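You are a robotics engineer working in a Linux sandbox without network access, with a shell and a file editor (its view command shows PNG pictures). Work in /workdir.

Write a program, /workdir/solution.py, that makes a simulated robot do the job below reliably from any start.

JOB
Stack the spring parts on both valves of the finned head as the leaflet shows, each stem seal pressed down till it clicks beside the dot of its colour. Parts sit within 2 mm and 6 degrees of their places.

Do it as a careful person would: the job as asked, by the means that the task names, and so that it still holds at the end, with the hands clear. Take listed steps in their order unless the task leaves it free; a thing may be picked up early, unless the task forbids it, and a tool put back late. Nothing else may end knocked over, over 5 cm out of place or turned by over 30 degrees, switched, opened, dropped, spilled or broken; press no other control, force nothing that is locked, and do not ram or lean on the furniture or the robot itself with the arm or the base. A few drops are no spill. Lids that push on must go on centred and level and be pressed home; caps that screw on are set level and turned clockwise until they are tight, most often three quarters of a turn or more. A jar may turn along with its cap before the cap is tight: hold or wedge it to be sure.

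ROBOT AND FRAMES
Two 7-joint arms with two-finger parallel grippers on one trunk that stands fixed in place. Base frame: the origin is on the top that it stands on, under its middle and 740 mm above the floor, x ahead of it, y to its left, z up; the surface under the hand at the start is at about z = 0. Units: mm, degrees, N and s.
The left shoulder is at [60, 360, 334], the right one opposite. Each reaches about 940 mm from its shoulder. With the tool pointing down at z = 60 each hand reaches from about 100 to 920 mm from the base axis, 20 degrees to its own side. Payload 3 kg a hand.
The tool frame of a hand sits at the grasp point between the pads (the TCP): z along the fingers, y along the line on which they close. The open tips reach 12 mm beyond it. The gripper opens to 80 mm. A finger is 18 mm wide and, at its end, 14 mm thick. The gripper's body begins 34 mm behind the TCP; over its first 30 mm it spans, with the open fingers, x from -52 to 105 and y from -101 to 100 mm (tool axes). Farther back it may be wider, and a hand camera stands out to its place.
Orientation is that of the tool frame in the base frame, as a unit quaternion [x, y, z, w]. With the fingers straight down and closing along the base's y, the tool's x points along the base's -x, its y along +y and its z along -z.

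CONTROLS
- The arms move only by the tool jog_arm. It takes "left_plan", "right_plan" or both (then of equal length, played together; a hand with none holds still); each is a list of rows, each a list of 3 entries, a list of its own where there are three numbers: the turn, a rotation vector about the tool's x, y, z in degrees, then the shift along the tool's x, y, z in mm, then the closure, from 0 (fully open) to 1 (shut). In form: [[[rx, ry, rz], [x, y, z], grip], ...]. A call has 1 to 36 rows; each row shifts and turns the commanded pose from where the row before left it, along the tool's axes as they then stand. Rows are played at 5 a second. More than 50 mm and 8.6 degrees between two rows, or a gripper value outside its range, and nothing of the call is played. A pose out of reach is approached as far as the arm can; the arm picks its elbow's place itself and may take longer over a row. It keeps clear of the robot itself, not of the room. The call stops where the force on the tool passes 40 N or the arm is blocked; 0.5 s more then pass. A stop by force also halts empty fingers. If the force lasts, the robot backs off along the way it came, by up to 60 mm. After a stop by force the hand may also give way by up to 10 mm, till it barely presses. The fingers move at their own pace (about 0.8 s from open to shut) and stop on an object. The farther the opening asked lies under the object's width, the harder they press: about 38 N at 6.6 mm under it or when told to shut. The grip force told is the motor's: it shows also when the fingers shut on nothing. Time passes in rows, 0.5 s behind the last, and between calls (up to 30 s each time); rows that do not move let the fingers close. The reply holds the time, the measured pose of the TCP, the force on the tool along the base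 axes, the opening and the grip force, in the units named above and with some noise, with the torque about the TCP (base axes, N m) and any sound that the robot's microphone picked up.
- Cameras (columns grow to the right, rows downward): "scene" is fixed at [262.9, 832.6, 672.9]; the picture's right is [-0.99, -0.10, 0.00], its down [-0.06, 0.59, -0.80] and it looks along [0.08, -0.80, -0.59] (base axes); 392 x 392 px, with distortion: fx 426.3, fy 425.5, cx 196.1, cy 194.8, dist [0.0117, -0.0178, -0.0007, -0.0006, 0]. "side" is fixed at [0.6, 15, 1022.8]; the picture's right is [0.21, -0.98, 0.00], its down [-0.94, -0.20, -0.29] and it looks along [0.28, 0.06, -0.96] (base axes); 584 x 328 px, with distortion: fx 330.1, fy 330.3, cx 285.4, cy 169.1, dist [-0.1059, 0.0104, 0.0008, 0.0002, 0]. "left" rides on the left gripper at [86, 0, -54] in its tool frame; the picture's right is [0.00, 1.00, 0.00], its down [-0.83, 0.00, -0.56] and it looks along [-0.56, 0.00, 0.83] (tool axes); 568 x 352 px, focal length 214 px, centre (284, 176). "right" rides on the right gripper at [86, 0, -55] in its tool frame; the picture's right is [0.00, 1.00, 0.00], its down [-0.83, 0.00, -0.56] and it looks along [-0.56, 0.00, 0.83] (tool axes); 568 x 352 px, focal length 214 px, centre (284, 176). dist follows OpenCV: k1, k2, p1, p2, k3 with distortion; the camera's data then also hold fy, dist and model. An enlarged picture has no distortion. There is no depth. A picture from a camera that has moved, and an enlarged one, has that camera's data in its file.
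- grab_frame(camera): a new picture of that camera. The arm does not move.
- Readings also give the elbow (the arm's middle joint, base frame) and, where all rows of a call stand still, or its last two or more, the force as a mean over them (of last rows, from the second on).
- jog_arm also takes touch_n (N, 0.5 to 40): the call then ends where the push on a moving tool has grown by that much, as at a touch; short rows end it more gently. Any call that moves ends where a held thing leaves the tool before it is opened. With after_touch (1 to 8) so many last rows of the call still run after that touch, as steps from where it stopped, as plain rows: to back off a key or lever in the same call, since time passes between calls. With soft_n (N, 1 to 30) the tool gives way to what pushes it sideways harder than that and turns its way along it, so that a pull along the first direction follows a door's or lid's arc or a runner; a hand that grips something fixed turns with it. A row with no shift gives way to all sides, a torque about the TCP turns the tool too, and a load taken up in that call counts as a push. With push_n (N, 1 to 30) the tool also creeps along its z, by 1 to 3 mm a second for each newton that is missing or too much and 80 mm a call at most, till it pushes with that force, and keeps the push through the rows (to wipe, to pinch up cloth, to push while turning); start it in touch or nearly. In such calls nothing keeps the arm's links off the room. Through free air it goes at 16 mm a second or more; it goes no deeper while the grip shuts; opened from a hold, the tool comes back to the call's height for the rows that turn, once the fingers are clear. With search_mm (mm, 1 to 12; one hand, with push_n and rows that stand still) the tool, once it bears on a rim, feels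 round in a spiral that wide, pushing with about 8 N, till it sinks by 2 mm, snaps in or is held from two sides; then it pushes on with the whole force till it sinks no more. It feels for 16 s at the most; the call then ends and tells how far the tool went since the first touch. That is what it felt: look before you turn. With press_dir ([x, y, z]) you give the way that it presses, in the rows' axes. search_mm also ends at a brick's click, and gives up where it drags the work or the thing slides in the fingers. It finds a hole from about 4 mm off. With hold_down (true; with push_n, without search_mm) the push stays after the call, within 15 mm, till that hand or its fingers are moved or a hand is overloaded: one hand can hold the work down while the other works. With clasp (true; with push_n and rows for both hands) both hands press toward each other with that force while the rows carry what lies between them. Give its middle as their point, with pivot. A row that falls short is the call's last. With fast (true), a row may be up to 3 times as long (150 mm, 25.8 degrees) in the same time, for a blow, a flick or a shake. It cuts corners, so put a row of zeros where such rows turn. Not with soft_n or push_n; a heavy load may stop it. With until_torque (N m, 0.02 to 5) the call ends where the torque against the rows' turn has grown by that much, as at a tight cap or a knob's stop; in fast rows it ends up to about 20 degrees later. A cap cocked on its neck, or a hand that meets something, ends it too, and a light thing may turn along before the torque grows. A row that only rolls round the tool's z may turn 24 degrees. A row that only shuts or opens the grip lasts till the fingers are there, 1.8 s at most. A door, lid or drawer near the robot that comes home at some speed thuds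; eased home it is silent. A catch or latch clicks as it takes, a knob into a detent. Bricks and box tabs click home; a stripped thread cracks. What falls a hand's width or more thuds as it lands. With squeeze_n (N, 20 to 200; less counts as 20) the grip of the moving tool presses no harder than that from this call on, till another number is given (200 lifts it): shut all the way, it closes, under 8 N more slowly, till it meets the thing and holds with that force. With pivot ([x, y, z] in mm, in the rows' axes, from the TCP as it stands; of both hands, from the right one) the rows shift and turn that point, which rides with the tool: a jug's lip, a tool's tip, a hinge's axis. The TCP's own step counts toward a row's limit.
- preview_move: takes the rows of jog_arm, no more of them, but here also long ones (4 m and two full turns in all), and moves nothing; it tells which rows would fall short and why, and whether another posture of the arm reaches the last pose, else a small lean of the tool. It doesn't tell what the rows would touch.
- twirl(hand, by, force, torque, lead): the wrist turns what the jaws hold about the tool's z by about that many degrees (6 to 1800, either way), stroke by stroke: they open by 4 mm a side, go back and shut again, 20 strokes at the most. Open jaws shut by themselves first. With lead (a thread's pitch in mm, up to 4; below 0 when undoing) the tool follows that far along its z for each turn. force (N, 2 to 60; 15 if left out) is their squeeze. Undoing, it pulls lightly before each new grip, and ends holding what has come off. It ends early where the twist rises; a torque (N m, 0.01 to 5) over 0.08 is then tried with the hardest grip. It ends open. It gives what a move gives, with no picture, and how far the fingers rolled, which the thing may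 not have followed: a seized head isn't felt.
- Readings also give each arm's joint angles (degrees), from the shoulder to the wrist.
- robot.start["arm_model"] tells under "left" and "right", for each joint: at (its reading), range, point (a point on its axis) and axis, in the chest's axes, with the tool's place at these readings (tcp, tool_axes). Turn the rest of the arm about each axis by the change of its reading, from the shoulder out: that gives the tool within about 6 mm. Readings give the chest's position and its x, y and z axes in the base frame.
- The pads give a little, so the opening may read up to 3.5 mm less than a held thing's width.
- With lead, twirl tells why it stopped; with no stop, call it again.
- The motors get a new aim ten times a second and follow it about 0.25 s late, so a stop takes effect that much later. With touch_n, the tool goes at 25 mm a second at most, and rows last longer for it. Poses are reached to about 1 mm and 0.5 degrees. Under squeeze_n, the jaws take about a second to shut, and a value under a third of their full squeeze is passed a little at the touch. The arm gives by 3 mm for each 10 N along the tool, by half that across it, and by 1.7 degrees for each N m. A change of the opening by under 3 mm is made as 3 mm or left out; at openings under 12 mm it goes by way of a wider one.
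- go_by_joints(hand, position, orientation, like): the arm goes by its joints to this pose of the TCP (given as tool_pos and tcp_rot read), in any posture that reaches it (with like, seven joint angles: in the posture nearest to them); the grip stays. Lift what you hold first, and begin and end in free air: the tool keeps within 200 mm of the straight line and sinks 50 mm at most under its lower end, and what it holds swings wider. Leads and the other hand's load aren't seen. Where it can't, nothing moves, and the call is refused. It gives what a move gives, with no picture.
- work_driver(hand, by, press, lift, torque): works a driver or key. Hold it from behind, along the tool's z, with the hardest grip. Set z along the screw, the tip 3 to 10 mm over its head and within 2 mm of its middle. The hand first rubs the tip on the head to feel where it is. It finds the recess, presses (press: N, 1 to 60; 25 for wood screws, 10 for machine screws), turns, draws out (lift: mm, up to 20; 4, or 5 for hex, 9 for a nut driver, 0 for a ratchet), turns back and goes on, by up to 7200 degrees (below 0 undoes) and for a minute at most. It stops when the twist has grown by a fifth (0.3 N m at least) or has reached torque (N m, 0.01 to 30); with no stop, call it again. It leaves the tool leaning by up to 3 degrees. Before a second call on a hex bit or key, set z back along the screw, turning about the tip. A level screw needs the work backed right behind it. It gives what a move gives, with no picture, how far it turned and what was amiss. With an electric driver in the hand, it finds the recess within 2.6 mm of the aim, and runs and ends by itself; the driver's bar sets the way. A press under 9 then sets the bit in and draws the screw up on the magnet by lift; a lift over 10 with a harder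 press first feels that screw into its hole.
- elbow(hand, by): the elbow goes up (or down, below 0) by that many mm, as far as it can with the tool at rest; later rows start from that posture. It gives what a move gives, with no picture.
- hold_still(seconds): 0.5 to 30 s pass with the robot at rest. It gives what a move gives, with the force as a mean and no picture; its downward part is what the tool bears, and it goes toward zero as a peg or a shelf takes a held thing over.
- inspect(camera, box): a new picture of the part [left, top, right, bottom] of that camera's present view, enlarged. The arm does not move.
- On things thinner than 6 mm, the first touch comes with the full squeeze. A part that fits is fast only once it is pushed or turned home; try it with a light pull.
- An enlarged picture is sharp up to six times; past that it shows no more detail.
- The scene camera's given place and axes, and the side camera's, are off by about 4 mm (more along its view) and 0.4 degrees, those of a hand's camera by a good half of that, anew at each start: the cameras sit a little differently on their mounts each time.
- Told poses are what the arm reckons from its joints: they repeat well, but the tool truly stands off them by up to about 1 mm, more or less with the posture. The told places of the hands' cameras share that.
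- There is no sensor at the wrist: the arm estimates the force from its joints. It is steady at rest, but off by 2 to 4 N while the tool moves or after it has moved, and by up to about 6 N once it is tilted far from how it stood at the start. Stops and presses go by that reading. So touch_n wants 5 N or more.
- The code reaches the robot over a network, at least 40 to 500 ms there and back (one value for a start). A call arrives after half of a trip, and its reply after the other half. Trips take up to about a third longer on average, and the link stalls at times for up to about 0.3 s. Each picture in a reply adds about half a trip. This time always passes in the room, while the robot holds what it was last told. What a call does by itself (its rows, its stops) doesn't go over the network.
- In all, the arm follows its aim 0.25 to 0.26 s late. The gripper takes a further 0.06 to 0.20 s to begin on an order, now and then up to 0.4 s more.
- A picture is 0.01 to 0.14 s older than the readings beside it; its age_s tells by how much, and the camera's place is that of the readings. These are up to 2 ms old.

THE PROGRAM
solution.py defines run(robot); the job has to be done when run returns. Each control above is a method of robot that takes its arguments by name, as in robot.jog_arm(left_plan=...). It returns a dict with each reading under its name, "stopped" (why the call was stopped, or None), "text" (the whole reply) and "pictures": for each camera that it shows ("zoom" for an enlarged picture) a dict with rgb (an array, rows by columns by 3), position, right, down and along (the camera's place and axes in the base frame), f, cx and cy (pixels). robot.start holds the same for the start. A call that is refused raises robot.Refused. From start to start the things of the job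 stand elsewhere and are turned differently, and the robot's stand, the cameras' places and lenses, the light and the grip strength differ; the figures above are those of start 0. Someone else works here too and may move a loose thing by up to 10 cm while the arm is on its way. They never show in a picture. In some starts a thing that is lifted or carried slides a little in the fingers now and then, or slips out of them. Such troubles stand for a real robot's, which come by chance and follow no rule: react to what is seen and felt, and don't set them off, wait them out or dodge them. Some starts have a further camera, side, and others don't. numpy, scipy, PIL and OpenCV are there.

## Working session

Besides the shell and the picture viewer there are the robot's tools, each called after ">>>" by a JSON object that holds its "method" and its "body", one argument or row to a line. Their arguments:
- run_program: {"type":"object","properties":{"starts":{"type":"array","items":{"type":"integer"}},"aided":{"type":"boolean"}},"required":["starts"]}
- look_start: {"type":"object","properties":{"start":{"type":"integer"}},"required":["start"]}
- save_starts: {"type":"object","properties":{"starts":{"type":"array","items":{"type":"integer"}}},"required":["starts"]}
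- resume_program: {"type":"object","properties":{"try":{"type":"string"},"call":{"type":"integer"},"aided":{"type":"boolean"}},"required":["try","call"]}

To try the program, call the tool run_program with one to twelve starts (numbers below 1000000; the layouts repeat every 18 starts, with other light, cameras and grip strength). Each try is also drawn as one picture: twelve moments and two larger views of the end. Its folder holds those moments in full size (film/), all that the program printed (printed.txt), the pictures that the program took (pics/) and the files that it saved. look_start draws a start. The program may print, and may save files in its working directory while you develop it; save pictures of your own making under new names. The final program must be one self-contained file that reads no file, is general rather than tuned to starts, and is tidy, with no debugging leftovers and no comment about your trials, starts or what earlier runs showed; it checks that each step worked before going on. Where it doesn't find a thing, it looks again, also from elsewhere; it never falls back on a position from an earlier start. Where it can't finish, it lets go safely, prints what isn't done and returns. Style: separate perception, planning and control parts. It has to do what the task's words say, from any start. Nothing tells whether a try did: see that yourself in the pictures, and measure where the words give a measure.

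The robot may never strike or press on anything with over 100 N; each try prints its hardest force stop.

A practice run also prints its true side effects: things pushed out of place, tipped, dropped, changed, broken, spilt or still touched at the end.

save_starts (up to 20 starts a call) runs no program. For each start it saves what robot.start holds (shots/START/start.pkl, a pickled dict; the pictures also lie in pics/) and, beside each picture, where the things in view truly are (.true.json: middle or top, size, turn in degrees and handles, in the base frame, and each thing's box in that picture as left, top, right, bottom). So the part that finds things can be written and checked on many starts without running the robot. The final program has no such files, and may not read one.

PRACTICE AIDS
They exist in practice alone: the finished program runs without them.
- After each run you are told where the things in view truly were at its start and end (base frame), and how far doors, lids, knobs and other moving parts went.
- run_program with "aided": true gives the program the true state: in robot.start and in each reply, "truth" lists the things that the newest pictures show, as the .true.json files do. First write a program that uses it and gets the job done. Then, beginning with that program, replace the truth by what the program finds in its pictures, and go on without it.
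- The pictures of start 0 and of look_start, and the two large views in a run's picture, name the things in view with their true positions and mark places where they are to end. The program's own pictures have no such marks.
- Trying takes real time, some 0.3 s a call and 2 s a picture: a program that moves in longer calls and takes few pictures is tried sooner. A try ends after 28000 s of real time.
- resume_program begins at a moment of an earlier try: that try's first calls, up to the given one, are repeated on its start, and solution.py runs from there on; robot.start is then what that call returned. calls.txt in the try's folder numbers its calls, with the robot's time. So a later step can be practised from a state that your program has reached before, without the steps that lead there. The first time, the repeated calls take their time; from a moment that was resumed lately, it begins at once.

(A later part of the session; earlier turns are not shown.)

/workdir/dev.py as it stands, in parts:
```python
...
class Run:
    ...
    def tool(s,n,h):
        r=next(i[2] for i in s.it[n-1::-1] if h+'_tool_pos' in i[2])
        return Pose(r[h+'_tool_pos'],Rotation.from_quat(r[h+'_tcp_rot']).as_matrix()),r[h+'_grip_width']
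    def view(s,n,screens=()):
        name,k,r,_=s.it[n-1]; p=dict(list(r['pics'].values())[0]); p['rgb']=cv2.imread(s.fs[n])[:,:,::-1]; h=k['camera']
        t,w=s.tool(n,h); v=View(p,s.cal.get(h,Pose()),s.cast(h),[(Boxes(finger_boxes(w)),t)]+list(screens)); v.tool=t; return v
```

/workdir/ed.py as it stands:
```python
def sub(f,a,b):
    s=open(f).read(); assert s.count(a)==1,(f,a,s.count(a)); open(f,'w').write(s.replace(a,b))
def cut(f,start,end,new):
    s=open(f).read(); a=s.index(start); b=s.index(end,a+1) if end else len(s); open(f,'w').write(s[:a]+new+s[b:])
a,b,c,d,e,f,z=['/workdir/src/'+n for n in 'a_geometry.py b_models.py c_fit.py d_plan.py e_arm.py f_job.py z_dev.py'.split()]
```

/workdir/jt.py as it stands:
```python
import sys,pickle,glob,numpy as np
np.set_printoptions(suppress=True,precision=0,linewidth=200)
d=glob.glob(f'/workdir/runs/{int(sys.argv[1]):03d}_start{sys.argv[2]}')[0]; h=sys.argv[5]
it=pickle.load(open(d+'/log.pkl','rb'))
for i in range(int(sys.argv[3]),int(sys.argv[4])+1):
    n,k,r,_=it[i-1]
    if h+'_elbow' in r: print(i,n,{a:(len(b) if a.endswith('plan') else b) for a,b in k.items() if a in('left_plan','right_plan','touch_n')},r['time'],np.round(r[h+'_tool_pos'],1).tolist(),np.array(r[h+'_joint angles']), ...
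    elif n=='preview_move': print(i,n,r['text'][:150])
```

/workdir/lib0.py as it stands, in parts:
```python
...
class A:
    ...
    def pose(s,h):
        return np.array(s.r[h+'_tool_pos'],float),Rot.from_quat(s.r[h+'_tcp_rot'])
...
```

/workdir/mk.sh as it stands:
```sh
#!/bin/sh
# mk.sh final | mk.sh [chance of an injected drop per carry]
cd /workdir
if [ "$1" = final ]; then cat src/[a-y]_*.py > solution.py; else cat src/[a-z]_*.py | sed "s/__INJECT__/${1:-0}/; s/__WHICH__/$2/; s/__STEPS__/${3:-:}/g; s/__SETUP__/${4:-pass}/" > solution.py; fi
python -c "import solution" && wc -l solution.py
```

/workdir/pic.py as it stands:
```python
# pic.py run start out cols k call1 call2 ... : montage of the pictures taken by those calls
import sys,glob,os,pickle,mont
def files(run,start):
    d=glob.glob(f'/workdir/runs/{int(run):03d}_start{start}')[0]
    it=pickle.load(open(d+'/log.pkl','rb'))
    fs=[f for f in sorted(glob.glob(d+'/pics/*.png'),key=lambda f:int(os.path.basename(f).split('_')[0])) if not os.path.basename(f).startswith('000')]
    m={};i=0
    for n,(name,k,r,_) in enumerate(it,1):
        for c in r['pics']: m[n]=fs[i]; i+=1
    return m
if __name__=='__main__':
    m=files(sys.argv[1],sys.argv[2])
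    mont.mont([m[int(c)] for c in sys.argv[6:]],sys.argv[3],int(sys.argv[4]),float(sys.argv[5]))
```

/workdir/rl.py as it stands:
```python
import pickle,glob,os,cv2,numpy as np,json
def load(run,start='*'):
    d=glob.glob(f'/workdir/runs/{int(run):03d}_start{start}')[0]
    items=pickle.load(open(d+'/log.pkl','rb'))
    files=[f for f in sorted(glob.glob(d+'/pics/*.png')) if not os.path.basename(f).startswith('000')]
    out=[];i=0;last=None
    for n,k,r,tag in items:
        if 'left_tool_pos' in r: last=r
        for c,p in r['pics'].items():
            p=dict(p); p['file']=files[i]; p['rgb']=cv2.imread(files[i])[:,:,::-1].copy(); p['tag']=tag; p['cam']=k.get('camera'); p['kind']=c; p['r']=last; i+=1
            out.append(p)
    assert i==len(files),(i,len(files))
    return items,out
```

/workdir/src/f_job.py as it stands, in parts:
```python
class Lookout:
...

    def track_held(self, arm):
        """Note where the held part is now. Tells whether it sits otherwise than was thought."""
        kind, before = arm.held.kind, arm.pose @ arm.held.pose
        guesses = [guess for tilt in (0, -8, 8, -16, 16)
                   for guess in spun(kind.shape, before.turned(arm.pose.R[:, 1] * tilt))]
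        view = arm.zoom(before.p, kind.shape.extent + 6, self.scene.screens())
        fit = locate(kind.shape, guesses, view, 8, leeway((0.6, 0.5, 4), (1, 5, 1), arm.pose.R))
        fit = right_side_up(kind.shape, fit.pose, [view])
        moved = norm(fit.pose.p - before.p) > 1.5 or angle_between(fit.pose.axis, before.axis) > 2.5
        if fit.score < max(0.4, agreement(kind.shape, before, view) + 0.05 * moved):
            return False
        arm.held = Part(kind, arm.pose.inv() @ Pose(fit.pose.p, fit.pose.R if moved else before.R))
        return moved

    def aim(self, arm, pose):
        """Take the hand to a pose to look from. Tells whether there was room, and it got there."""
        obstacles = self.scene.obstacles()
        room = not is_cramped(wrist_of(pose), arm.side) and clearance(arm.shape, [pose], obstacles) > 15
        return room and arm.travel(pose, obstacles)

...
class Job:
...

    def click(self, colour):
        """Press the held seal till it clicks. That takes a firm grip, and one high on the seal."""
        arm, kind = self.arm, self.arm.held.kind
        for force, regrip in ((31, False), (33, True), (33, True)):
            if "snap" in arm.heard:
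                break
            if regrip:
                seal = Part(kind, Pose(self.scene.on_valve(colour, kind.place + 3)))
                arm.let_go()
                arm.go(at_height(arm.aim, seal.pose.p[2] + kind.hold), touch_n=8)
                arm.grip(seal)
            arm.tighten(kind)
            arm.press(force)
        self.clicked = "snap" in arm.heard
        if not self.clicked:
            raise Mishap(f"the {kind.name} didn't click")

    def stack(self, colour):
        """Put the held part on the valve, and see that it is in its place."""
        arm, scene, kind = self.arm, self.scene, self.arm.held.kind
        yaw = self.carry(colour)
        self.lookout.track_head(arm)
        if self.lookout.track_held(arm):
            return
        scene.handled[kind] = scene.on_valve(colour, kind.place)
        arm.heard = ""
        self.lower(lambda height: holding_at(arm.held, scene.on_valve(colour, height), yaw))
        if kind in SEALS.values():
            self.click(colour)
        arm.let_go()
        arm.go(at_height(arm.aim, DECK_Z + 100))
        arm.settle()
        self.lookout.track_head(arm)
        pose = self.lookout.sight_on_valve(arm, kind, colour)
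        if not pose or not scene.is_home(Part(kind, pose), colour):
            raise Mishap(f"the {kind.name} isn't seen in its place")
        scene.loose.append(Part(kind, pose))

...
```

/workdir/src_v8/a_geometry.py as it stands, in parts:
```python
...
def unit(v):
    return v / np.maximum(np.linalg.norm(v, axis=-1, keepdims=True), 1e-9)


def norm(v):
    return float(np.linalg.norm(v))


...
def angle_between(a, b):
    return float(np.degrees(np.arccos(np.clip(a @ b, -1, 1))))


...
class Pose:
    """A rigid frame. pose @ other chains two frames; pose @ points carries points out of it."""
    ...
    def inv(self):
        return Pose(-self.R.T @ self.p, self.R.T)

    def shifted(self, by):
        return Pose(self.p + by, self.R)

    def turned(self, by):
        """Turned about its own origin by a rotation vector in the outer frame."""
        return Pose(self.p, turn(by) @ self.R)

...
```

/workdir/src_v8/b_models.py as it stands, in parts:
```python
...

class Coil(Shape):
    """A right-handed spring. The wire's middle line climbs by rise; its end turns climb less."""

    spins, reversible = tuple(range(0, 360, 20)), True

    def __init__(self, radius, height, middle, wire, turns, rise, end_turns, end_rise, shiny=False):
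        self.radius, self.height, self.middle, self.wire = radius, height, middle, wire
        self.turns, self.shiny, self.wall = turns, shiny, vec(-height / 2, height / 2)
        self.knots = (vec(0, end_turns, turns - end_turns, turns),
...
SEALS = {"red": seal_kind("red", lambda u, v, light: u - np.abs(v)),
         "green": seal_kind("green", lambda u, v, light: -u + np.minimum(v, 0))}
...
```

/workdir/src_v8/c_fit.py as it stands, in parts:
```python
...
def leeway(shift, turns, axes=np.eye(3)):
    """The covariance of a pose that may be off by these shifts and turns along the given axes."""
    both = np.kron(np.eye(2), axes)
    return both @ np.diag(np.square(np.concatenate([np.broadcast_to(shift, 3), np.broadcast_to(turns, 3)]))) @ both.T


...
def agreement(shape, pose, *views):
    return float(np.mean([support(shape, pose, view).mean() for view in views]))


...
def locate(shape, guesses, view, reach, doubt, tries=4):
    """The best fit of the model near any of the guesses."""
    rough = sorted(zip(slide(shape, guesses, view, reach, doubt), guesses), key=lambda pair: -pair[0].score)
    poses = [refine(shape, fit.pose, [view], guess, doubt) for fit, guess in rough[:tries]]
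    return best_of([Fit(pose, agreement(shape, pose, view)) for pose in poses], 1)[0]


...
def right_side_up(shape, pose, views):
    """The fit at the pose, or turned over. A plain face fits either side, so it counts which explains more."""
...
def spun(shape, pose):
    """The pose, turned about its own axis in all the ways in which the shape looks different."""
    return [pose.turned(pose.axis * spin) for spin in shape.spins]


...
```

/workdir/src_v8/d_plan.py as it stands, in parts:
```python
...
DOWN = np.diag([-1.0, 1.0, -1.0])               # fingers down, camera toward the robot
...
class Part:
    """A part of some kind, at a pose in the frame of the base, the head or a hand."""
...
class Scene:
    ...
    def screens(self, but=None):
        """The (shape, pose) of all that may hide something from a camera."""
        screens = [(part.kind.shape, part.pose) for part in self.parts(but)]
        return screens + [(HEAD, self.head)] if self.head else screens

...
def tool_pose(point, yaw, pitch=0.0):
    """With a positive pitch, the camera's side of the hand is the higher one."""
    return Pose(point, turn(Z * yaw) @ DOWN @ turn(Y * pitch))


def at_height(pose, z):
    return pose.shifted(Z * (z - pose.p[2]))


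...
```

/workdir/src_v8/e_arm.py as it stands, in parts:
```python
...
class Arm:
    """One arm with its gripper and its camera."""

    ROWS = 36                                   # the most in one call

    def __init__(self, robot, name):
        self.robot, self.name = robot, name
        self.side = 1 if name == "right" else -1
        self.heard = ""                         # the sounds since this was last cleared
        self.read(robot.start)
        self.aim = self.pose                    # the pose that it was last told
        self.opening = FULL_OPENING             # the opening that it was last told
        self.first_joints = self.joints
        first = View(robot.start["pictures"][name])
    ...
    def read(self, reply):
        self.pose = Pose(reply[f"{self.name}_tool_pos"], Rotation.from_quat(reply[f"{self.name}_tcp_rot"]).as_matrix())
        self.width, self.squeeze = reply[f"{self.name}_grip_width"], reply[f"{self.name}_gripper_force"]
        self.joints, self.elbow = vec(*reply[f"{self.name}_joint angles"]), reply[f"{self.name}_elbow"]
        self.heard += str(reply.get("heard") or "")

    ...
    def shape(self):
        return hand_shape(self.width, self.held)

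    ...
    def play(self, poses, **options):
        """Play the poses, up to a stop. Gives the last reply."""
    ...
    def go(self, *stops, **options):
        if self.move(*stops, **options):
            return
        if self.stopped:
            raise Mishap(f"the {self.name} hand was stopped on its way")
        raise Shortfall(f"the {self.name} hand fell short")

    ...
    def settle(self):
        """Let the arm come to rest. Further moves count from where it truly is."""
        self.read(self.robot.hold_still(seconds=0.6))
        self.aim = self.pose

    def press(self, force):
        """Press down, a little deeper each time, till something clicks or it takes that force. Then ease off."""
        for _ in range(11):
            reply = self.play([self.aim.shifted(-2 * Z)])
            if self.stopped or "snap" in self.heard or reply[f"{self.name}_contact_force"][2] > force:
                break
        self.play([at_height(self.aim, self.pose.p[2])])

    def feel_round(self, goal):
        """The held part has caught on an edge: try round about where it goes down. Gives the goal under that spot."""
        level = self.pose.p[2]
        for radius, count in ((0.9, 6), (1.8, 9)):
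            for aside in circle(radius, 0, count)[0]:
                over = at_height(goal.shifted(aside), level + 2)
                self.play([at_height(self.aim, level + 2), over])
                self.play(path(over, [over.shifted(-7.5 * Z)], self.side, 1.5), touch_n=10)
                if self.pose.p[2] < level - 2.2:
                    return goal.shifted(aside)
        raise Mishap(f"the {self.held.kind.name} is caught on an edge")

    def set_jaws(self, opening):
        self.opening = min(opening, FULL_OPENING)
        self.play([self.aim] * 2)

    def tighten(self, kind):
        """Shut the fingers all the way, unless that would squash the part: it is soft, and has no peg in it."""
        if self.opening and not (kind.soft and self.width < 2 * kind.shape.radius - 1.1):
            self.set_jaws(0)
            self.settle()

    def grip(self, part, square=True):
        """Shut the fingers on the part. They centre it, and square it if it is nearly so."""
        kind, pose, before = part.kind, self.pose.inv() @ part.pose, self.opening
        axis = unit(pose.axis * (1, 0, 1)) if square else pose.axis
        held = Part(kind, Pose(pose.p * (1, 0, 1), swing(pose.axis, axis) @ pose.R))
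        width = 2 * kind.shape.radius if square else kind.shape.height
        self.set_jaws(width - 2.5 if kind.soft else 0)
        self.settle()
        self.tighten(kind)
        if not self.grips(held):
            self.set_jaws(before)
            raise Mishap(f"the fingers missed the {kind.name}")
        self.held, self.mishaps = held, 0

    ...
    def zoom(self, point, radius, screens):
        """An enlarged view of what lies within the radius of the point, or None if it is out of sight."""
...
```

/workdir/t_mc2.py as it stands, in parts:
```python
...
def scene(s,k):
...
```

```bash
cd /workdir && python jt.py 65 241 470 492 right | cut -c1-420 | sed -n '1,14p;19,30p'; python jt.py 65 241 517 522 right | cut -c1-420
```

```text
470 elbow {} 644.6 [250.0, -110.7, 133.3] [ 93. -22. -58. 174. -42.  18. -13.] [ 134. -436.  643.]  []
471 hold_still {} 645.8 [250.0, -110.7, 133.3] [ 93. -22. -58. 174. -42.  18. -13.] [ 134. -436.  643.]  []
472 hold_still {} 647.0 [250.0, -110.7, 133.3] [ 93. -22. -58. 174. -42.  18. -13.] [ 134. -436.  643.]  []
475 jog_arm {'right_plan': 2, 'touch_n': 7} 649.3 [248.0, -110.6, 118.3] [ 96. -17. -60. 174. -41.  12. -13.] [ 136. -403.  649.]  []
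476 hold_still {} 650.5 [248.1, -110.6, 118.4] [ 96. -17. -60. 174. -41.  12. -13.] [ 136. -404.  649.]  []
477 jog_arm {'right_plan': 1} 651.3 [249.0, -111.3, 116.2] [ 96. -16. -60. 174. -41.  11. -14.] [ 136. -399.  649.]  []
478 jog_arm {'right_plan': 2, 'touch_n': 14} 653.1 [249.0, -110.6, 85.7] [128.  -6. -87. 174. -27.   1. -23.] [ 144. -334.  649.]  []
479 hold_still {} 654.4 [249.0, -110.6, 85.7] [128.  -6. -87. 174. -27.   1. -23.] [ 144. -334.  649.]  []
480 jog_arm {'right_plan': 1} 655.2 [249.3, -110.8, 84.8] [130.  -6. -89. 174. -25.   1. -24.] [ 144. -332.  648.]  []
481 jog_arm {'right_plan': 1} 656.0 [249.3, -110.8, 84.8] [130.  -6. -89. 174. -25.   1. -24.] [ 144. -332.  648.]  []
482 jog_arm {'right_plan': 1} 656.8 [249.3, -110.8, 84.8] [130.  -6. -89. 174. -25.   1. -24.] [ 144. -332.  648.]  []
483 jog_arm {'right_plan': 1} 657.6 [249.3, -110.8, 84.8] [130.  -6. -89. 174. -25.   1. -24.] [ 144. -332.  648.]  []
484 jog_arm {'right_plan': 1} 658.5 [249.3, -110.8, 84.8] [130.  -6. -89. 174. -25.   1. -24.] [ 144. -332.  648.]  []
485 jog_arm {'right_plan': 1} 659.3 [249.3, -110.8, 84.8] [130.  -6. -89. 174. -25.   1. -24.] [ 144. -332.  648.]  []
490 jog_arm {'right_plan': 1} 663.4 [249.3, -110.8, 84.8] [130.  -6. -89. 174. -25.   1. -24.] [ 144. -332.  648.]  []
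491 jog_arm {'right_plan': 1} 664.3 [248.6, -111.0, 105.4] [104. -13. -68. 173. -40.   9. -14.] [ 144. -381.  649.]  []
492 jog_arm {'right_plan': 2} 665.6 [249.7, -111.1, 105.4] [104. -13. -68. 173. -40.   9. -14.] [ 144. -381.  649.]  []
517 hold_still {} 691.0 [248.7, -109.7, 81.8] [139.  -5. -96. 174. -21.  -0. -26.] [ 143. -324.  648.]  []
518 jog_arm {'right_plan': 2} 692.2 [248.7, -109.7, 81.8] [139.  -5. -96. 174. -21.  -0. -26.] [ 143. -324.  648.]  []
519 hold_still {} 693.5 [248.7, -109.7, 81.8] [139.  -5. -96. 174. -21.  -0. -26.] [ 143. -324.  648.]  []
520 jog_arm {'right_plan': 1} 694.3 [248.5, -110.2, 80.5] [142.  -5. -99. 174. -20.  -0. -28.] [ 144. -322.  647.]  ['heard: snap']
521 jog_arm {'right_plan': 1} 695.1 [248.4, -110.1, 80.5] [142.  -5. -99. 174. -20.  -0. -28.] [ 143. -321.  647.]  []
522 jog_arm {'right_plan': 2} 696.9 [248.4, -110.1, 80.5] [143.  -5. -99. 174. -20.  -1. -28.] [ 143. -321.  648.]  []
```

```bash
cd /workdir && python - <<'EOF'
import pickle
it=pickle.load(open('runs/065_start241/log.pkl','rb'))
for n in (478,480,481,491): 
    print(n,it[n-1][1]); print(it[n-1][2]['text'],it[n-1][2]['stopped']); print([k for k in it[n-1][2]])
for n in range(456,471):
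    if it[n-1][0]=='preview_move': print(n,it[n-1][2]['text'])
EOF
```

```text
478 {'right_plan': [[[-9.884515257748193e-17, 0.0, 7.337000985478816e-18], [2.8051148084523305, 0.1929212640619653, 18.790798607224602], 1.0], [[9.884515257748193e-17, 0.0, -7.337000985478816e-18], [2.8051148084523163, 0.1929212640619653, 18.790798607224616], 1.0]], 'touch_n': 14}
time: 653.1
left_tool_pos: [479.8, 400.0, 499.4]
left_tcp_rot: [0.002, 1.0, 0.002, -0.001]
left_contact_force: [-0.3, -0.4, 1.5]
left_ft_torque: [-0.02, -0.19, -0.06]
left_grip_width: 80.1
left_gripper_force: 0.0
left_joint angles: [24.9, -27.1, -23.4, 118.8, -10.6, 86.6, 4.4]
left_elbow: [4.0, 422.0, 649.9]
right_tool_pos: [249.0, -110.6, 85.7]
right_tcp_rot: [-0.705, 0.706, 0.047, 0.053]
right_contact_force: [1.7, -0.1, 1.1]
right_ft_torque: [-0.2, 0.27, 0.2]
right_grip_width: 14.3
right_gripper_force: 42.2
right_joint angles: [128.1, -6.4, -87.4, 173.6, -26.7, 1.1, -22.9]
right_elbow: [143.9, -334.0, 649.1]
right hand out of reach, approached as far as the arm can: row 2 (row 2: the arm would meet the robot's body; short by 7.0 mm and 0.0 degrees)
right joints allow a turn about the tool's z of: [140.0, 0.0]
chest position: [-0.2, 0.1, 334.1]
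chest axes: [[1.0, 0.0, 0.0], [0.0, 1.0, 0.0], [0.0, 0.0, 1.0]] None
['stopped', 'text', 'time', 'left_tool_pos', 'left_tcp_rot', 'left_contact_force', 'left_ft_torque', 'left_grip_width', 'left_gripper_force', 'left_joint angles', 'left_elbow', 'right_tool_pos', 'right_tcp_rot', 'right_contact_force', 'right_ft_torque', 'right_grip_width', 'right_gripper_force', 'right_joint angles', 'right_elbow', 'right hand out of reach, approached as far as the arm can', "right joints allow a turn about the tool's z of", 'chest position', 'chest axes', 'pics']
480 {'right_plan': [[[0.0, 0.0, 0.0], [0.28207688517200324, 0.01672398920916862, 1.979937609884871], 1.0]]}
time: 655.2
left_tool_pos: [479.9, 399.8, 499.4]
left_tcp_rot: [0.002, 1.0, 0.002, -0.002]
left_contact_force: [-0.2, -0.5, 1.4]
left_ft_torque: [-0.02, -0.19, -0.06]
left_grip_width: 80.1
left_gripper_force: 0.0
left_joint angles: [24.9, -27.1, -23.4, 118.8, -10.6, 86.6, 4.4]
left_elbow: [4.0, 422.0, 649.9]
right_tool_pos: [249.3, -110.8, 84.8]
right_tcp_rot: [-0.705, 0.706, 0.047, 0.053]
right_contact_force: [1.7, 0.8, 0.6]
right_ft_torque: [-0.2, 0.23, 0.2]
right_grip_width: 14.3
right_gripper_force: 41.3
right_joint angles: [130.4, -6.2, -89.3, 173.7, -25.4, 0.8, -23.8]
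right_elbow: [143.9, -331.9, 648.0]
right joints allow a turn about the tool's z of: [140.0, 0.0]
chest position: [-0.2, 0.1, 334.1]
chest axes: [[1.0, 0.0, 0.0], [0.0, 1.0, 0.0], [0.0, 0.0, 1.0]] None
['stopped', 'text', 'time', 'left_tool_pos', 'left_tcp_rot', 'left_contact_force', 'left_ft_torque', 'left_grip_width', 'left_gripper_force', 'left_joint angles', 'left_elbow', 'right_tool_pos', 'right_tcp_rot', 'right_contact_force', 'right_ft_torque', 'right_grip_width', 'right_gripper_force', 'right_joint angles', 'right_elbow', "right joints allow a turn about the tool's z of", 'chest position', 'chest axes', 'pics']
481 {'right_plan': [[[0.0, 0.0, 0.0], [0.28207688517200324, 0.01672398920916862, 1.979937609884871], 1.0]]}
time: 656.0
left_tool_pos: [479.9, 399.9, 499.4]
left_tcp_rot: [0.002, 1.0, 0.002, -0.002]
left_contact_force: [-0.1, -0.4, 1.3]
left_ft_torque: [-0.03, -0.19, -0.07]
left_grip_width: 80.1
left_gripper_force: 0.1
left_joint angles: [24.9, -27.1, -23.4, 118.8, -10.6, 86.6, 4.4]
left_elbow: [4.0, 422.0, 649.9]
right_tool_pos: [249.3, -110.8, 84.8]
right_tcp_rot: [-0.705, 0.706, 0.047, 0.053]
right_contact_force: [1.7, 1.1, 0.3]
right_ft_torque: [-0.21, 0.23, 0.2]
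right_grip_width: 14.3
right_gripper_force: 42.4
right_joint angles: [130.4, -6.1, -89.3, 173.7, -25.4, 0.8, -23.8]
right_elbow: [143.9, -331.9, 648.0]
right joints allow a turn about the tool's z of: [140.0, 0.0]
chest position: [-0.2, 0.1, 334.1]
chest axes: [[1.0, 0.0, 0.0], [0.0, 1.0, 0.0], [0.0, 0.0, 1.0]] None
['stopped', 'text', 'time', 'left_tool_pos', 'left_tcp_rot', 'left_contact_force', 'left_ft_torque', 'left_grip_width', 'left_gripper_force', 'left_joint angles', 'left_elbow', 'right_tool_pos', 'right_tcp_rot', 'right_contact_force', 'right_ft_torque', 'right_grip_width', 'right_gripper_force', 'right_joint angles', 'right_elbow', "right joints allow a turn about the tool's z of", 'chest position', 'chest axes', 'pics']
491 {'right_plan': [[[0.0, 0.0, 0.0], [-2.9759111385646264, -0.17643808615673606, -20.88834178428533], 1.0]]}
time: 664.3
left_tool_pos: [479.9, 399.8, 499.4]
left_tcp_rot: [0.002, 1.0, 0.002, -0.002]
left_contact_force: [0.2, -0.8, 1.2]
left_ft_torque: [0.03, -0.26, 0.03]
left_grip_width: 80.1
left_gripper_force: 0.1
left_joint angles: [24.9, -27.1, -23.4, 118.8, -10.6, 86.6, 4.4]
left_elbow: [4.0, 422.0, 649.9]
right_tool_pos: [248.6, -111.0, 105.4]
right_tcp_rot: [-0.705, 0.706, 0.049, 0.053]
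right_contact_force: [-0.1, 2.1, -2.0]
right_ft_torque: [-0.29, 0.37, 0.13]
right_grip_width: 14.3
right_gripper_force: 41.7
right_joint angles: [104.1, -13.0, -67.7, 173.2, -40.3, 8.6, -13.8]
right_elbow: [144.3, -381.0, 649.1]
right joints allow a turn about the tool's z of: [130.0, -10.0]
chest position: [-0.2, 0.1, 334.1]
chest axes: [[1.0, 0.0, 0.0], [0.0, 1.0, 0.0], [0.0, 0.0, 1.0]] None
['stopped', 'text', 'time', 'left_tool_pos', 'left_tcp_rot', 'left_contact_force', 'left_ft_torque', 'left_grip_width', 'left_gripper_force', 'left_joint angles', 'left_elbow', 'right_tool_pos', 'right_tcp_rot', 'right_contact_force', 'right_ft_torque', 'right_grip_width', 'right_gripper_force', 'right_joint angles', 'right_elbow', "right joints allow a turn about the tool's z of", 'chest position', 'chest axes', 'pics']
458 every row is in reach
463 every row is in reach
```

```bash
cd /workdir && python pic.py 65 241 /tmp/o.png 2 1.0 387 399 462 373; grep -h -A3 'carry yaw.* w 1[12]\.' runs/06[1-5]*/trace.txt | grep 'held s' | awk '{print $4}' | sort | uniq -c
```

```text
      1 0.41
      1 0.45
      1 0.46
      1 0.47
      1 0.50
```

View /tmp/o.png

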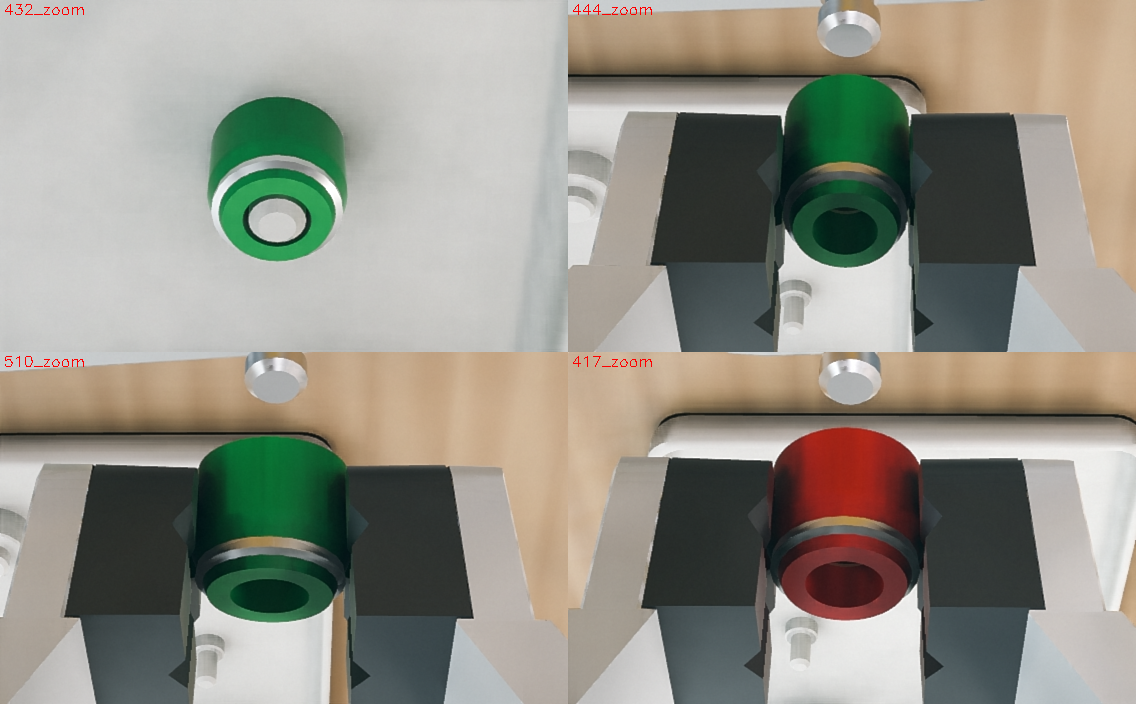

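```bash
cd /workdir && grep -A7 'carry yaw.* w 1[12]\.' runs/05[5-9]*/trace.txt runs/06[0-5]*/trace.txt | sed 's/the force on the tool changed by as much.*/TOUCH/; s/runs.//; s/.trace.txt//' | grep -v 'head OK' | cut -c1-150; grep -h -B1 -A0 'left the tool' runs/06[1-5]*/trace.txt | grep -c 'w 12'
```

```text
057_start206: carry yaw 165 w 12.9 inhand [0.14 0.   8.14]
057_start206-    #205 held s 0.51 [0.13 0.15 7.02] tilt [ 0.06 -0.06] kept [0.13 0.15 7.02]
057_start206-    #210 right {'touch_n': 14} [268.2, 35.2, 79.6] F [-0.1, 0.9, 0.0] w 14.4 8.4  TOUCH
057_start206-    #213 right {'push_n': 25} [268.0, 34.9, 78.2] F [-4.2, -4.9, 22.0] w 14.1 31.8 snap 
057_start206-   #218 fit red stem seal OK s 0.64 t 0.93 [267.67  34.62  71.44] lean 0.4 px 7.9
057_start206-STEP green stem seal green #218 t [277.9]
--
057_start210: carry yaw 75 w 12.9 inhand [ 0.29  0.   10.02]
057_start210-    #162 held s 0.43 [ 0.39  0.29 10.17] tilt [-0.07  0.63] kept [ 0.39  0.29 10.17]
057_start210-    #169 right {'touch_n': 14} [278.1, -106.8, 81.8] F [0.3, 0.4, 1.4] w 13.9 35.9  
057_start210-    #170 right {'push_n': 25} [278.7, -106.7, 79.4] F [-3.7, -5.8, 25.0] w 13.9 36.1 snap 
057_start210-   #175 fit red stem seal OK s 0.62 t 0.81 [ 277.91 -107.17   71.07] lean 0.5 px 7.6
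057_start210-STEP green stem seal green #175 t [227.1]
--
057_start210: carry yaw 75 w 12.9 inhand [-0.02  0.    8.1 ]
057_start210-    #192 held s 0.45 [-0.04  0.18  9.75] tilt [ 0.07 -1.35] kept [-0.04  0.18  9.75]
057_start210: carry yaw 75 w 12.9 inhand [-0.04  0.18  9.75]
057_start210-    #197 held s 0.48 [-0.02  0.21  9.82] tilt [ 0.   -1.72] kept [-0.02  0.21  9.82]
057_start210-    #204 right {'touch_n': 14} [221.7, -95.0, 81.9] F [-0.2, -1.6, 3.1] w 13.9 35.2  TOUCH
057_start210-    #205 right {'push_n': 25} [221.6, -94.7, 79.2] F [-0.9, -8.8, 25.6] w 13.9 35.6 snap 
057_start210-   #210 fit green stem seal OK s 0.66 t 1.07 [220.59 -95.76  71.14] lean 0.4 px 7.5
057_start210-STEP inner spring red #210 t [273.3]
--
061_start222: carry yaw 180 w 12.9 inhand [0.1  0.   8.08]
061_start222-    #160 held s 0.46 [ 0.02 -0.2   7.89] tilt [-0.   -0.42] kept [ 0.02 -0.2   7.89]
061_start222-    #167 right {'touch_n': 14} [308.5, -12.7, 79.6] F [1.2, -0.8, 3.3] w 14.3 30.6  TOUCH
061_start222-    #168 right {'push_n': 25} [308.5, -12.7, 78.3] F [-2.1, -5.9, 25.3] w 14.3 31.0 snap 
061_start222-   #173 fit red stem seal OK s 0.63 t 0.81 [307.74 -13.18  71.36] lean 0.7 px 7.9
061_start222-STEP green stem seal green #173 t [220.7]
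--
062_start230: carry yaw 165 w 12.8 inhand [ 0.07 -0.    7.98]
062_start230-    #218 held s 0.50 [ 0.02 -0.07  8.69] tilt [-0.01 -0.23] kept [ 0.02 -0.07  8.69]
062_start230-    #223 right {'touch_n': 14} [177.8, 33.0, 80.3] F [-0.6, 0.6, 4.7] w 14.4 9.0  
062_start230-    #226 right {'push_n': 25} [177.8, 32.7, 78.1] F [-1.9, -7.4, 22.2] w 14.1 33.8 snap 
062_start230-   #231 fit green stem seal OK s 0.69 t 1.48 [177.25  32.85  71.05] lean 0.2 px 7.8
062_start230-STEP inner spring red #231 t [319.8]
--
062_start234: carry yaw 210 w 12.9 inhand [ 0.76 -0.    8.54]
062_start234-    #187 held s 0.47 [ 0.86 -0.46  8.86] tilt [-0.24 -0.52] kept [ 0.86 -0.46  8.86]
062_start234-    #194 right {'touch_n': 14} [218.8, 16.4, 81.0] F [-1.3, -0.5, 3.8] w 14.0 32.6  
062_start234-    #195 right {'push_n': 25} [218.8, 16.6, 79.8] F [-2.5, -7.3, 23.8] w 14.0 32.4 snap 
062_start234-   #200 fit green stem seal OK s 0.62 t 1.57 [219.06  17.4   71.32] lean 0.3 px 8.0
062_start234-STEP inner spring red #200 t [246.2]
--
065_start239: carry yaw 195 w 12.9 inhand [-0.55 -0.    8.12]
065_start239-    #195 held s 0.45 [-0.6  -0.52  7.56] tilt [-0.1  -0.66] kept [-0.6  -0.52  7.56]
065_start239-    #202 right {'touch_n': 14} [319.5, -25.8, 80.7] F [0.2, 0.4, 2.0] w 14.0 36.4  TOUCH
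065_start239-    #203 right {} [319.6, -25.7, 80.6] F [-0.8, -1.2, 5.6] w 14.0 37.1  
065_start239-    #204 right {} [319.6, -25.8, 80.6] F [-0.9, -0.3, 10.6] w 14.0 36.7  
065_start239-    #205 right {} [319.6, -25.7, 80.5] F [-3.2, -4.5, 16.7] w 14.0 36.8  
065_start239-    #206 right {} [319.6, -25.7, 80.4] F [-3.8, -3.7, 21.3] w 14.0 36.7  
--
065_start241: carry yaw 90 w 12.4 inhand [-0.07 -0.    8.52]
065_start241-    #399 held s 0.41 [-0.09  0.6   8.6 ] tilt [ 0.34 -1.04] kept [-0.09  0.6   8.6 ]
065_start241-    #403 right {'touch_n': 7} [252.4, -105.4, 112.8] F [2.7, 0.2, 0.9] w 14.5 8.8  TOUCH
065_start241-    #406 right {'touch_n': 14} [252.5, -105.3, 112.6] F [2.5, 0.7, 3.2] w 14.3 41.5  TOUCH
065_start241-    #407 right {'touch_n': 14} [252.5, -105.6, 112.4] F [2.7, 0.7, 1.7] w 14.3 42.2  TOUCH
065_start241-    #409 right {'touch_n': 10} [253.6, -105.9, 113.4] F [0.5, 0.6, 1.5] w 14.3 41.6  TOUCH
065_start241-    #411 right {'touch_n': 10} [253.5, -105.9, 113.5] F [1.2, 0.5, 1.4] w 14.3 41.8  TOUCH
3
```

```bash
cd /workdir && cat > t_sq.py <<'EOF'
from dev import *
import re
class Squashed(Shape):
    spins, reversible = (0,), False
    def __init__(s, shape, d, k, kx):
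        s.shape=shape; s.radius,s.height,s.wall=shape.radius,shape.height,shape.wall
        e=np.cross(d,Z)
        s.M=np.eye(3)+(k-1)*np.outer(d,d)+(kx-1)*np.outer(e,e); s.Mi=np.linalg.inv(s.M)
    def inside(s,q): return s.shape.inside(q@s.Mi)
    def edges(s,eye,up):
        p,t=s.shape.edges(eye@s.Mi,up); return p@s.M,unit(t@s.M)
kind=SEALS['red']
for run,st,n in ((57,206,205),(57,210,162),(57,210,192),(61,222,160),(62,230,218),(62,234,187),(65,239,195),(65,241,399)):
    r=Run(run,st); v=r.view(n); tool,w=r.tool(n,'right')
    before=tool@Pose((0,0,8),DOWN)
    print(run,st,w,'others y',[re.findall(r'-?[\d.]+',l.split('kept')[1])[1] for l in open(r.d+'/trace.txt') if 'held s' in l][:5])
    for dw,kx in ((None,1),(0,1),(0.4,1),(0,1.05),(0.4,1.05),(0.4,1.1)):
        sh=kind.shape if dw is None else Squashed(kind.shape,before.R.T@tool.R[:,1],(w+dw)/15,kx)
        guesses=[before.turned(tool.R[:,1]*t) for t in (0,-8,8,-16,16)]
        fit=locate(sh,guesses,v,8,leeway((0.6,0.5,4),(1,5,1),tool.R))
        print('    ',dw,kx,'%.2f'%fit.score,(tool.inv()@fit.pose).p)
EOF
python t_sq.py
```

```text
57 206 12.9 others y ['-0.27', '-0.24', '0.12', '0.15', '0.38']
     None 1 0.49 [0.11 0.42 7.05]
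     0 1 0.67 [0.34 0.3  6.89]
     0.4 1 0.76 [0.43 0.4  6.83]
     0 1.05 0.65 [-0.01  0.28  7.16]
     0.4 1.05 0.75 [-0.1   0.42  7.19]
     0.4 1.1 0.69 [0.12 0.46 7.18]
57 210 12.9 others y ['0.17', '-0.14', '0.29', '0.18', '0.21']
     None 1 0.43 [ 0.13  0.18 10.34]
     0 1 0.53 [ 0.32  0.12 10.21]
     0.4 1 0.63 [ 0.59  0.33 10.01]
     0 1.05 0.52 [ 0.01  0.12 10.45]
     0.4 1.05 0.62 [ 0.09  0.31 10.4 ]
     0.4 1.1 0.56 [ 0.22  0.3  10.42]
57 210 12.9 others y ['0.17', '-0.14', '0.29', '0.18', '0.21']
     None 1 0.46 [0.05 0.54 9.68]
     0 1 0.59 [0.28 0.13 9.48]
     0.4 1 0.67 [0.39 0.29 9.45]
     0 1.05 0.58 [0.18 0.13 9.69]
     0.4 1.05 0.67 [0.01 0.28 9.78]
     0.4 1.1 0.63 [0.14 0.29 9.8 ]
61 222 12.9 others y ['0.93', '0.46', '-0.2', '-0.05', '-0.']
     None 1 0.46 [-0.03 -0.21  7.93]
     0 1 0.71 [0.18 0.15 7.74]
     0.4 1 0.65 [0.05 0.12 7.83]
     0 1.05 0.68 [-0.01  0.15  7.98]
     0.4 1.05 0.64 [-0.1   0.13  8.03]
     0.4 1.1 0.49 [-0.28  0.11  7.83]
62 230 12.8 others y ['0.19', '0.38', '0.39', '-0.07', '-0.42']
     None 1 0.49 [0.01 0.51 8.68]
     0 1 0.62 [0.22 0.12 8.53]
     0.4 1 0.71 [0.25 0.23 8.5 ]
     0 1.05 0.61 [0.09 0.12 8.71]
     0.4 1.05 0.69 [-0.05  0.24  8.76]
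     0.4 1.1 0.64 [0.06 0.26 8.82]
62 234 12.9 others y ['-0.46', '-0.58', '-0.37', '-0.46', '-1.']
     None 1 0.49 [ 0.03 -0.36  9.39]
     0 1 0.47 [ 0.25 -0.19  9.53]
     0.4 1 0.61 [ 0.57 -0.37  9.03]
     0 1.05 0.52 [-0.02 -0.26  9.47]
     0.4 1.05 0.64 [ 0.13 -0.44  9.37]
     0.4 1.1 0.60 [ 0.14 -0.41  9.45]
65 239 12.9 others y ['-0.08', '0.15', '-0.', '-0.11', '-0.52']
     None 1 0.43 [-0.22 -0.54  7.31]
     0 1 0.58 [ 0.03 -0.18  7.09]
     0.4 1 0.62 [-0.24 -0.26  7.3 ]
     0 1.05 0.55 [ 0.15 -0.18  7.16]
     0.4 1.05 0.57 [-0.03 -0.28  7.29]
     0.4 1.1 0.43 [-0.09 -0.31  6.76]
65 241 12.4 others y ['0.13', '-0.04', '-0.04', '0.6', '-0.28']
     None 1 0.40 [-0.14  0.52  8.59]
     0 1 0.71 [0.37 0.1  8.27]
     0.4 1 0.69 [-0.03  0.08  8.53]
     0 1.05 0.69 [-0.    0.11  8.57]
     0.4 1.05 0.68 [-0.25  0.15  8.73]
     0.4 1.1 0.64 [-0.07  0.08  8.75]
```

```bash
cd /workdir && python - <<'EOF'
from ed import *
sub(b,'''class Coil(Shape):''','''class Squashed(Shape):
    """A solid of revolution that is pressed to a width, along a direction in its own frame."""

    spins, reversible = (0,), False

    def __init__(self, shape, direction, width):
        self.shape, self.radius, self.height, self.wall = shape, shape.radius, shape.height, shape.wall
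        self.strain = np.eye(3) + (width / (2 * shape.radius) - 1) * np.outer(direction, direction)
        self.relief = np.linalg.inv(self.strain)

    def inside(self, q):
        return self.shape.inside(q @ self.relief)

    def edges(self, eye, up):
        return [vectors @ self.strain for vectors in self.shape.edges(eye @ self.relief, up)]


class Coil(Shape):''')
cut(e,'    def tighten(self, kind):','    def grip(self, part','''    def squashes(self, kind):
        """Whether the part between the fingers gives way to them: it is soft, and has no peg in it."""
        return kind.soft and self.width < 2 * kind.shape.radius - 1.1

    def tighten(self, kind):
        """Shut the fingers all the way, unless that would crush the part."""
        if self.opening and not self.squashes(kind):
            self.set_jaws(0)
            self.settle()

''')
cut(e,'    def press(self, force):','    def feel_round','''    def press(self, force):
        """Press down, a little deeper each time, till something clicks or it takes that force. Then ease off."""
        for _ in range(11):
            push = self.play([self.aim.shifted(-2 * Z)])[f"{self.name}_contact_force"][2]
            if self.stopped or "snap" in self.heard or push > force:
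                break
            if self.pose.p[2] - self.aim.p[2] > 3.5 + 0.4 * push:       # more than the arm gives: its reach ends here
                self.settle()
                break
        self.play([at_height(self.aim, self.pose.p[2])])

''')
cut(f,'    def track_held(self, arm):','    def aim(self, arm, pose):','''    def track_held(self, arm):
        """Note where the held part is now. Tells whether it sits otherwise than was thought."""
        kind, before = arm.held.kind, arm.pose @ arm.held.pose
        shape = Squashed(kind.shape, arm.held.pose.R[1], arm.width + 0.3) if arm.squashes(kind) else kind.shape
        guesses = [guess for tilt in (0, -8, 8, -16, 16)
                   for guess in spun(shape, before.turned(arm.pose.R[:, 1] * tilt))]
        view = arm.zoom(before.p, shape.extent + 6, self.scene.screens())
        fit = locate(shape, guesses, view, 8, leeway((0.6, 0.5, 4), (1, 5, 1), arm.pose.R))
        fit = right_side_up(shape, fit.pose, [view])
        moved = norm(fit.pose.p - before.p) > 1.5 or angle_between(fit.pose.axis, before.axis) > 2.5
        if fit.score < max(0.4, agreement(shape, before, view) + 0.05 * moved):
            return False
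        arm.held = Part(kind, arm.pose.inv() @ Pose(fit.pose.p, fit.pose.R if moved else before.R))
        return moved

''')
sub(f,'''    def click(self, colour):
        """Press the held seal till it clicks. That takes a firm grip, and one high on the seal."""''','''    def click(self, colour, yaw):
        """Press the held seal till it clicks. That takes a firm grip, upright and high on the seal."""''')
sub(f,"arm.go(at_height(arm.aim, seal.pose.p[2] + kind.hold), touch_n=8)","arm.go(tool_pose(seal.pose.p + kind.hold * Z, yaw), touch_n=8)")
sub(f,"self.click(colour)","self.click(colour, yaw)")
EOF
grep -n "left the tool" runs/06[1-5]*/trace.txt | grep 'w 1[0-3]' | cut -c1-140; python - <<'EOF'
import pickle,glob
# does hold_still reset the commanded pose under load?  look for hold_still with notable force
n=0
for d in sorted(glob.glob('/workdir/runs/06[1-5]_start*')):
    it=pickle.load(open(d+'/log.pkl','rb'))
    for i,(nm,k,r,_) in enumerate(it):
        if nm=='hold_still':
            for h in ('left','right'):
                if abs(r[h+'_contact_force'][2])>7 and n<8: n+=1; print(d[-12:],i+1,h,it[i-1][2].get(h+'_contact_force'),r[h+'_contact_force'],it[i+1][0],it[i+1][2].get(h+'_contact_force'))
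EOF
```

```text
runs/061_start212/trace.txt:55:    #152 right {} [285.7, 260.6, 73.3] F [0.6, -1.6, 0.1] w 12.5 0.1  the held thing left the tool; the comma
runs/061_start213/trace.txt:54:    #152 right {} [330.5, 160.9, 19.6] F [-0.6, 0.2, 2.4] w 13.7 39.3  the held thing left the tool; the comm
runs/062_start225/trace.txt:57:    #157 right {} [275.9, 110.7, 18.9] F [0.1, -0.4, -0.6] w 13.0 33.3  the held thing left the tool; the com
runs/064_start230/trace.txt:56:    #151 right {} [285.5, 259.7, 20.6] F [-0.6, 1.8, 1.9] w 12.2 5.3  the held thing left the tool; the comma
runs/065_start241/trace.txt:128:    #392 right {} [272.0, 109.7, 19.8] F [1.3, 0.0, 2.4] w 12.4 5.9  the held thing left the tool; the comma
062_start231 207 right [-5.5, -4.8, 17.8] [-4.2, -3.7, 14.6] jog_arm [-7.8, -7.9, 26.4]
```

```bash
cd /workdir && python - <<'EOF'
from ed import *
sub(e,'''            if self.pose.p[2] - self.aim.p[2] > 3.5 + 0.4 * push:       # more than the arm gives: its reach ends here
                self.settle()
                break
''','''            if self.pose.p[2] - self.aim.p[2] > self.GIVE * push + 5:   # it can reach no deeper
                self.aim = self.pose.shifted(-self.GIVE * push * Z)
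                break
''')
sub(e,'''    ROWS = 36                                   # the most in one call
''','''    ROWS = 36                                   # the most in one call
    GIVE = 0.3                                  # mm for each N along the tool
''')
EOF
python - <<'EOF'
# gap between aim and pose versus force in the presses so far
import pickle,glob,numpy as np
from scipy.spatial.transform import Rotation as R
out=[]
for d in sorted(glob.glob('/workdir/runs/06[3-5]_start*')):
    it=pickle.load(open(d+'/log.pkl','rb')); z0=None
    for i,(nm,k,r,_) in enumerate(it):
        pl=[(h,k[h+'_plan']) for h in ('left','right') if h+'_plan' in k] if nm=='jog_arm' else []
        if pl and len(pl[0][1])==1 and abs(np.linalg.norm(pl[0][1][0][1])-2)<1e-6 and pl[0][1][0][1][2]>1.5 and 'touch_n' not in k:
            h=pl[0][0]
            if z0 is None: z0=it[i-1][2][h+'_tool_pos'][2]
            z0-=2
            if not r['stopped'] and not r.get('heard'): out.append((round(r[h+'_tool_pos'][2]-z0-0.3*r[h+'_contact_force'][2],1),d[-12:],i+1))
        else: z0=None
out.sort(); print(len(out)); print([o for o in out if o[1]!='065_start241'][-8:], out[:3])
EOF
```

```text
128
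[(1.0, '064_start226', 169), (1.0, '065_start245', 166), (1.1, '065_start244', 166), (1.3, '/063_start16', 259), (1.3, '065_start239', 206), (1.4, '065_start244', 167), (1.9, '064_start226', 170), (2.2, '064_start226', 171)] [(-4.7, '063_start207', 238), (-3.4, '064_start225', 207), (-3.3, '065_start238', 224)]
```

```bash
cd /workdir && ./mk.sh && cat > summ.py <<'EOF'
# summ.py RUN: mishaps and notable things per start
import sys,glob,re
for run in sys.argv[1:]:
  for d in sorted(glob.glob(f'/workdir/runs/{int(run):03d}_start*')):
    t=open(d+'/trace.txt').read()
    print(d.split('/')[-1],'cal',re.findall(r'calibration.* ([\d.]+)\n',t),'feel',t.count("'touch_n': 10"),'limit',t.count('passed its limit'),'sq',re.findall(r'carry yaw.* w (1[12]\.\d).*\n.*\n.*held s ([\d.]+)',t),[w for w in('HANDOVER','SETDOWN','UNWIND','ESCAPE','Traceback') if w in t],re.findall(r'MISHAP (#\d+)',t))
EOF
python summ.py 65
```

```text
2140 solution.py
065_start236 cal ['0.07', '0.22'] feel 4 limit 0 sq [] [] []
065_start237 cal ['0.03', '0.08'] feel 10 limit 0 sq [] [] ['#202']
065_start238 cal ['0.37', '0.12'] feel 10 limit 0 sq [] [] []
065_start239 cal ['0.13', '0.06'] feel 0 limit 0 sq [('12.9', '0.45')] [] []
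065_start240 cal ['0.11', '0.11'] feel 0 limit 0 sq [] [] ['#332', '#409']
065_start241 cal ['0.27', '0.09'] feel 20 limit 0 sq [('12.4', '0.41')] ['SETDOWN'] ['#112', '#197', '#230', '#265', '#305', '#446']
065_start242 cal ['0.09', '0.08'] feel 1 limit 0 sq [] ['UNWIND'] []
065_start243 cal ['0.10', '0.17'] feel 0 limit 0 sq [] ['UNWIND'] ['#375']
065_start244 cal ['0.08', '0.14'] feel 0 limit 0 sq [] [] []
065_start245 cal ['0.08', '0.11'] feel 0 limit 0 sq [] [] []
065_start246 cal ['0.25', '0.37'] feel 5 limit 0 sq [] [] []
065_start247 cal ['0.08', '0.04'] feel 0 limit 0 sq [] [] ['#27']
```

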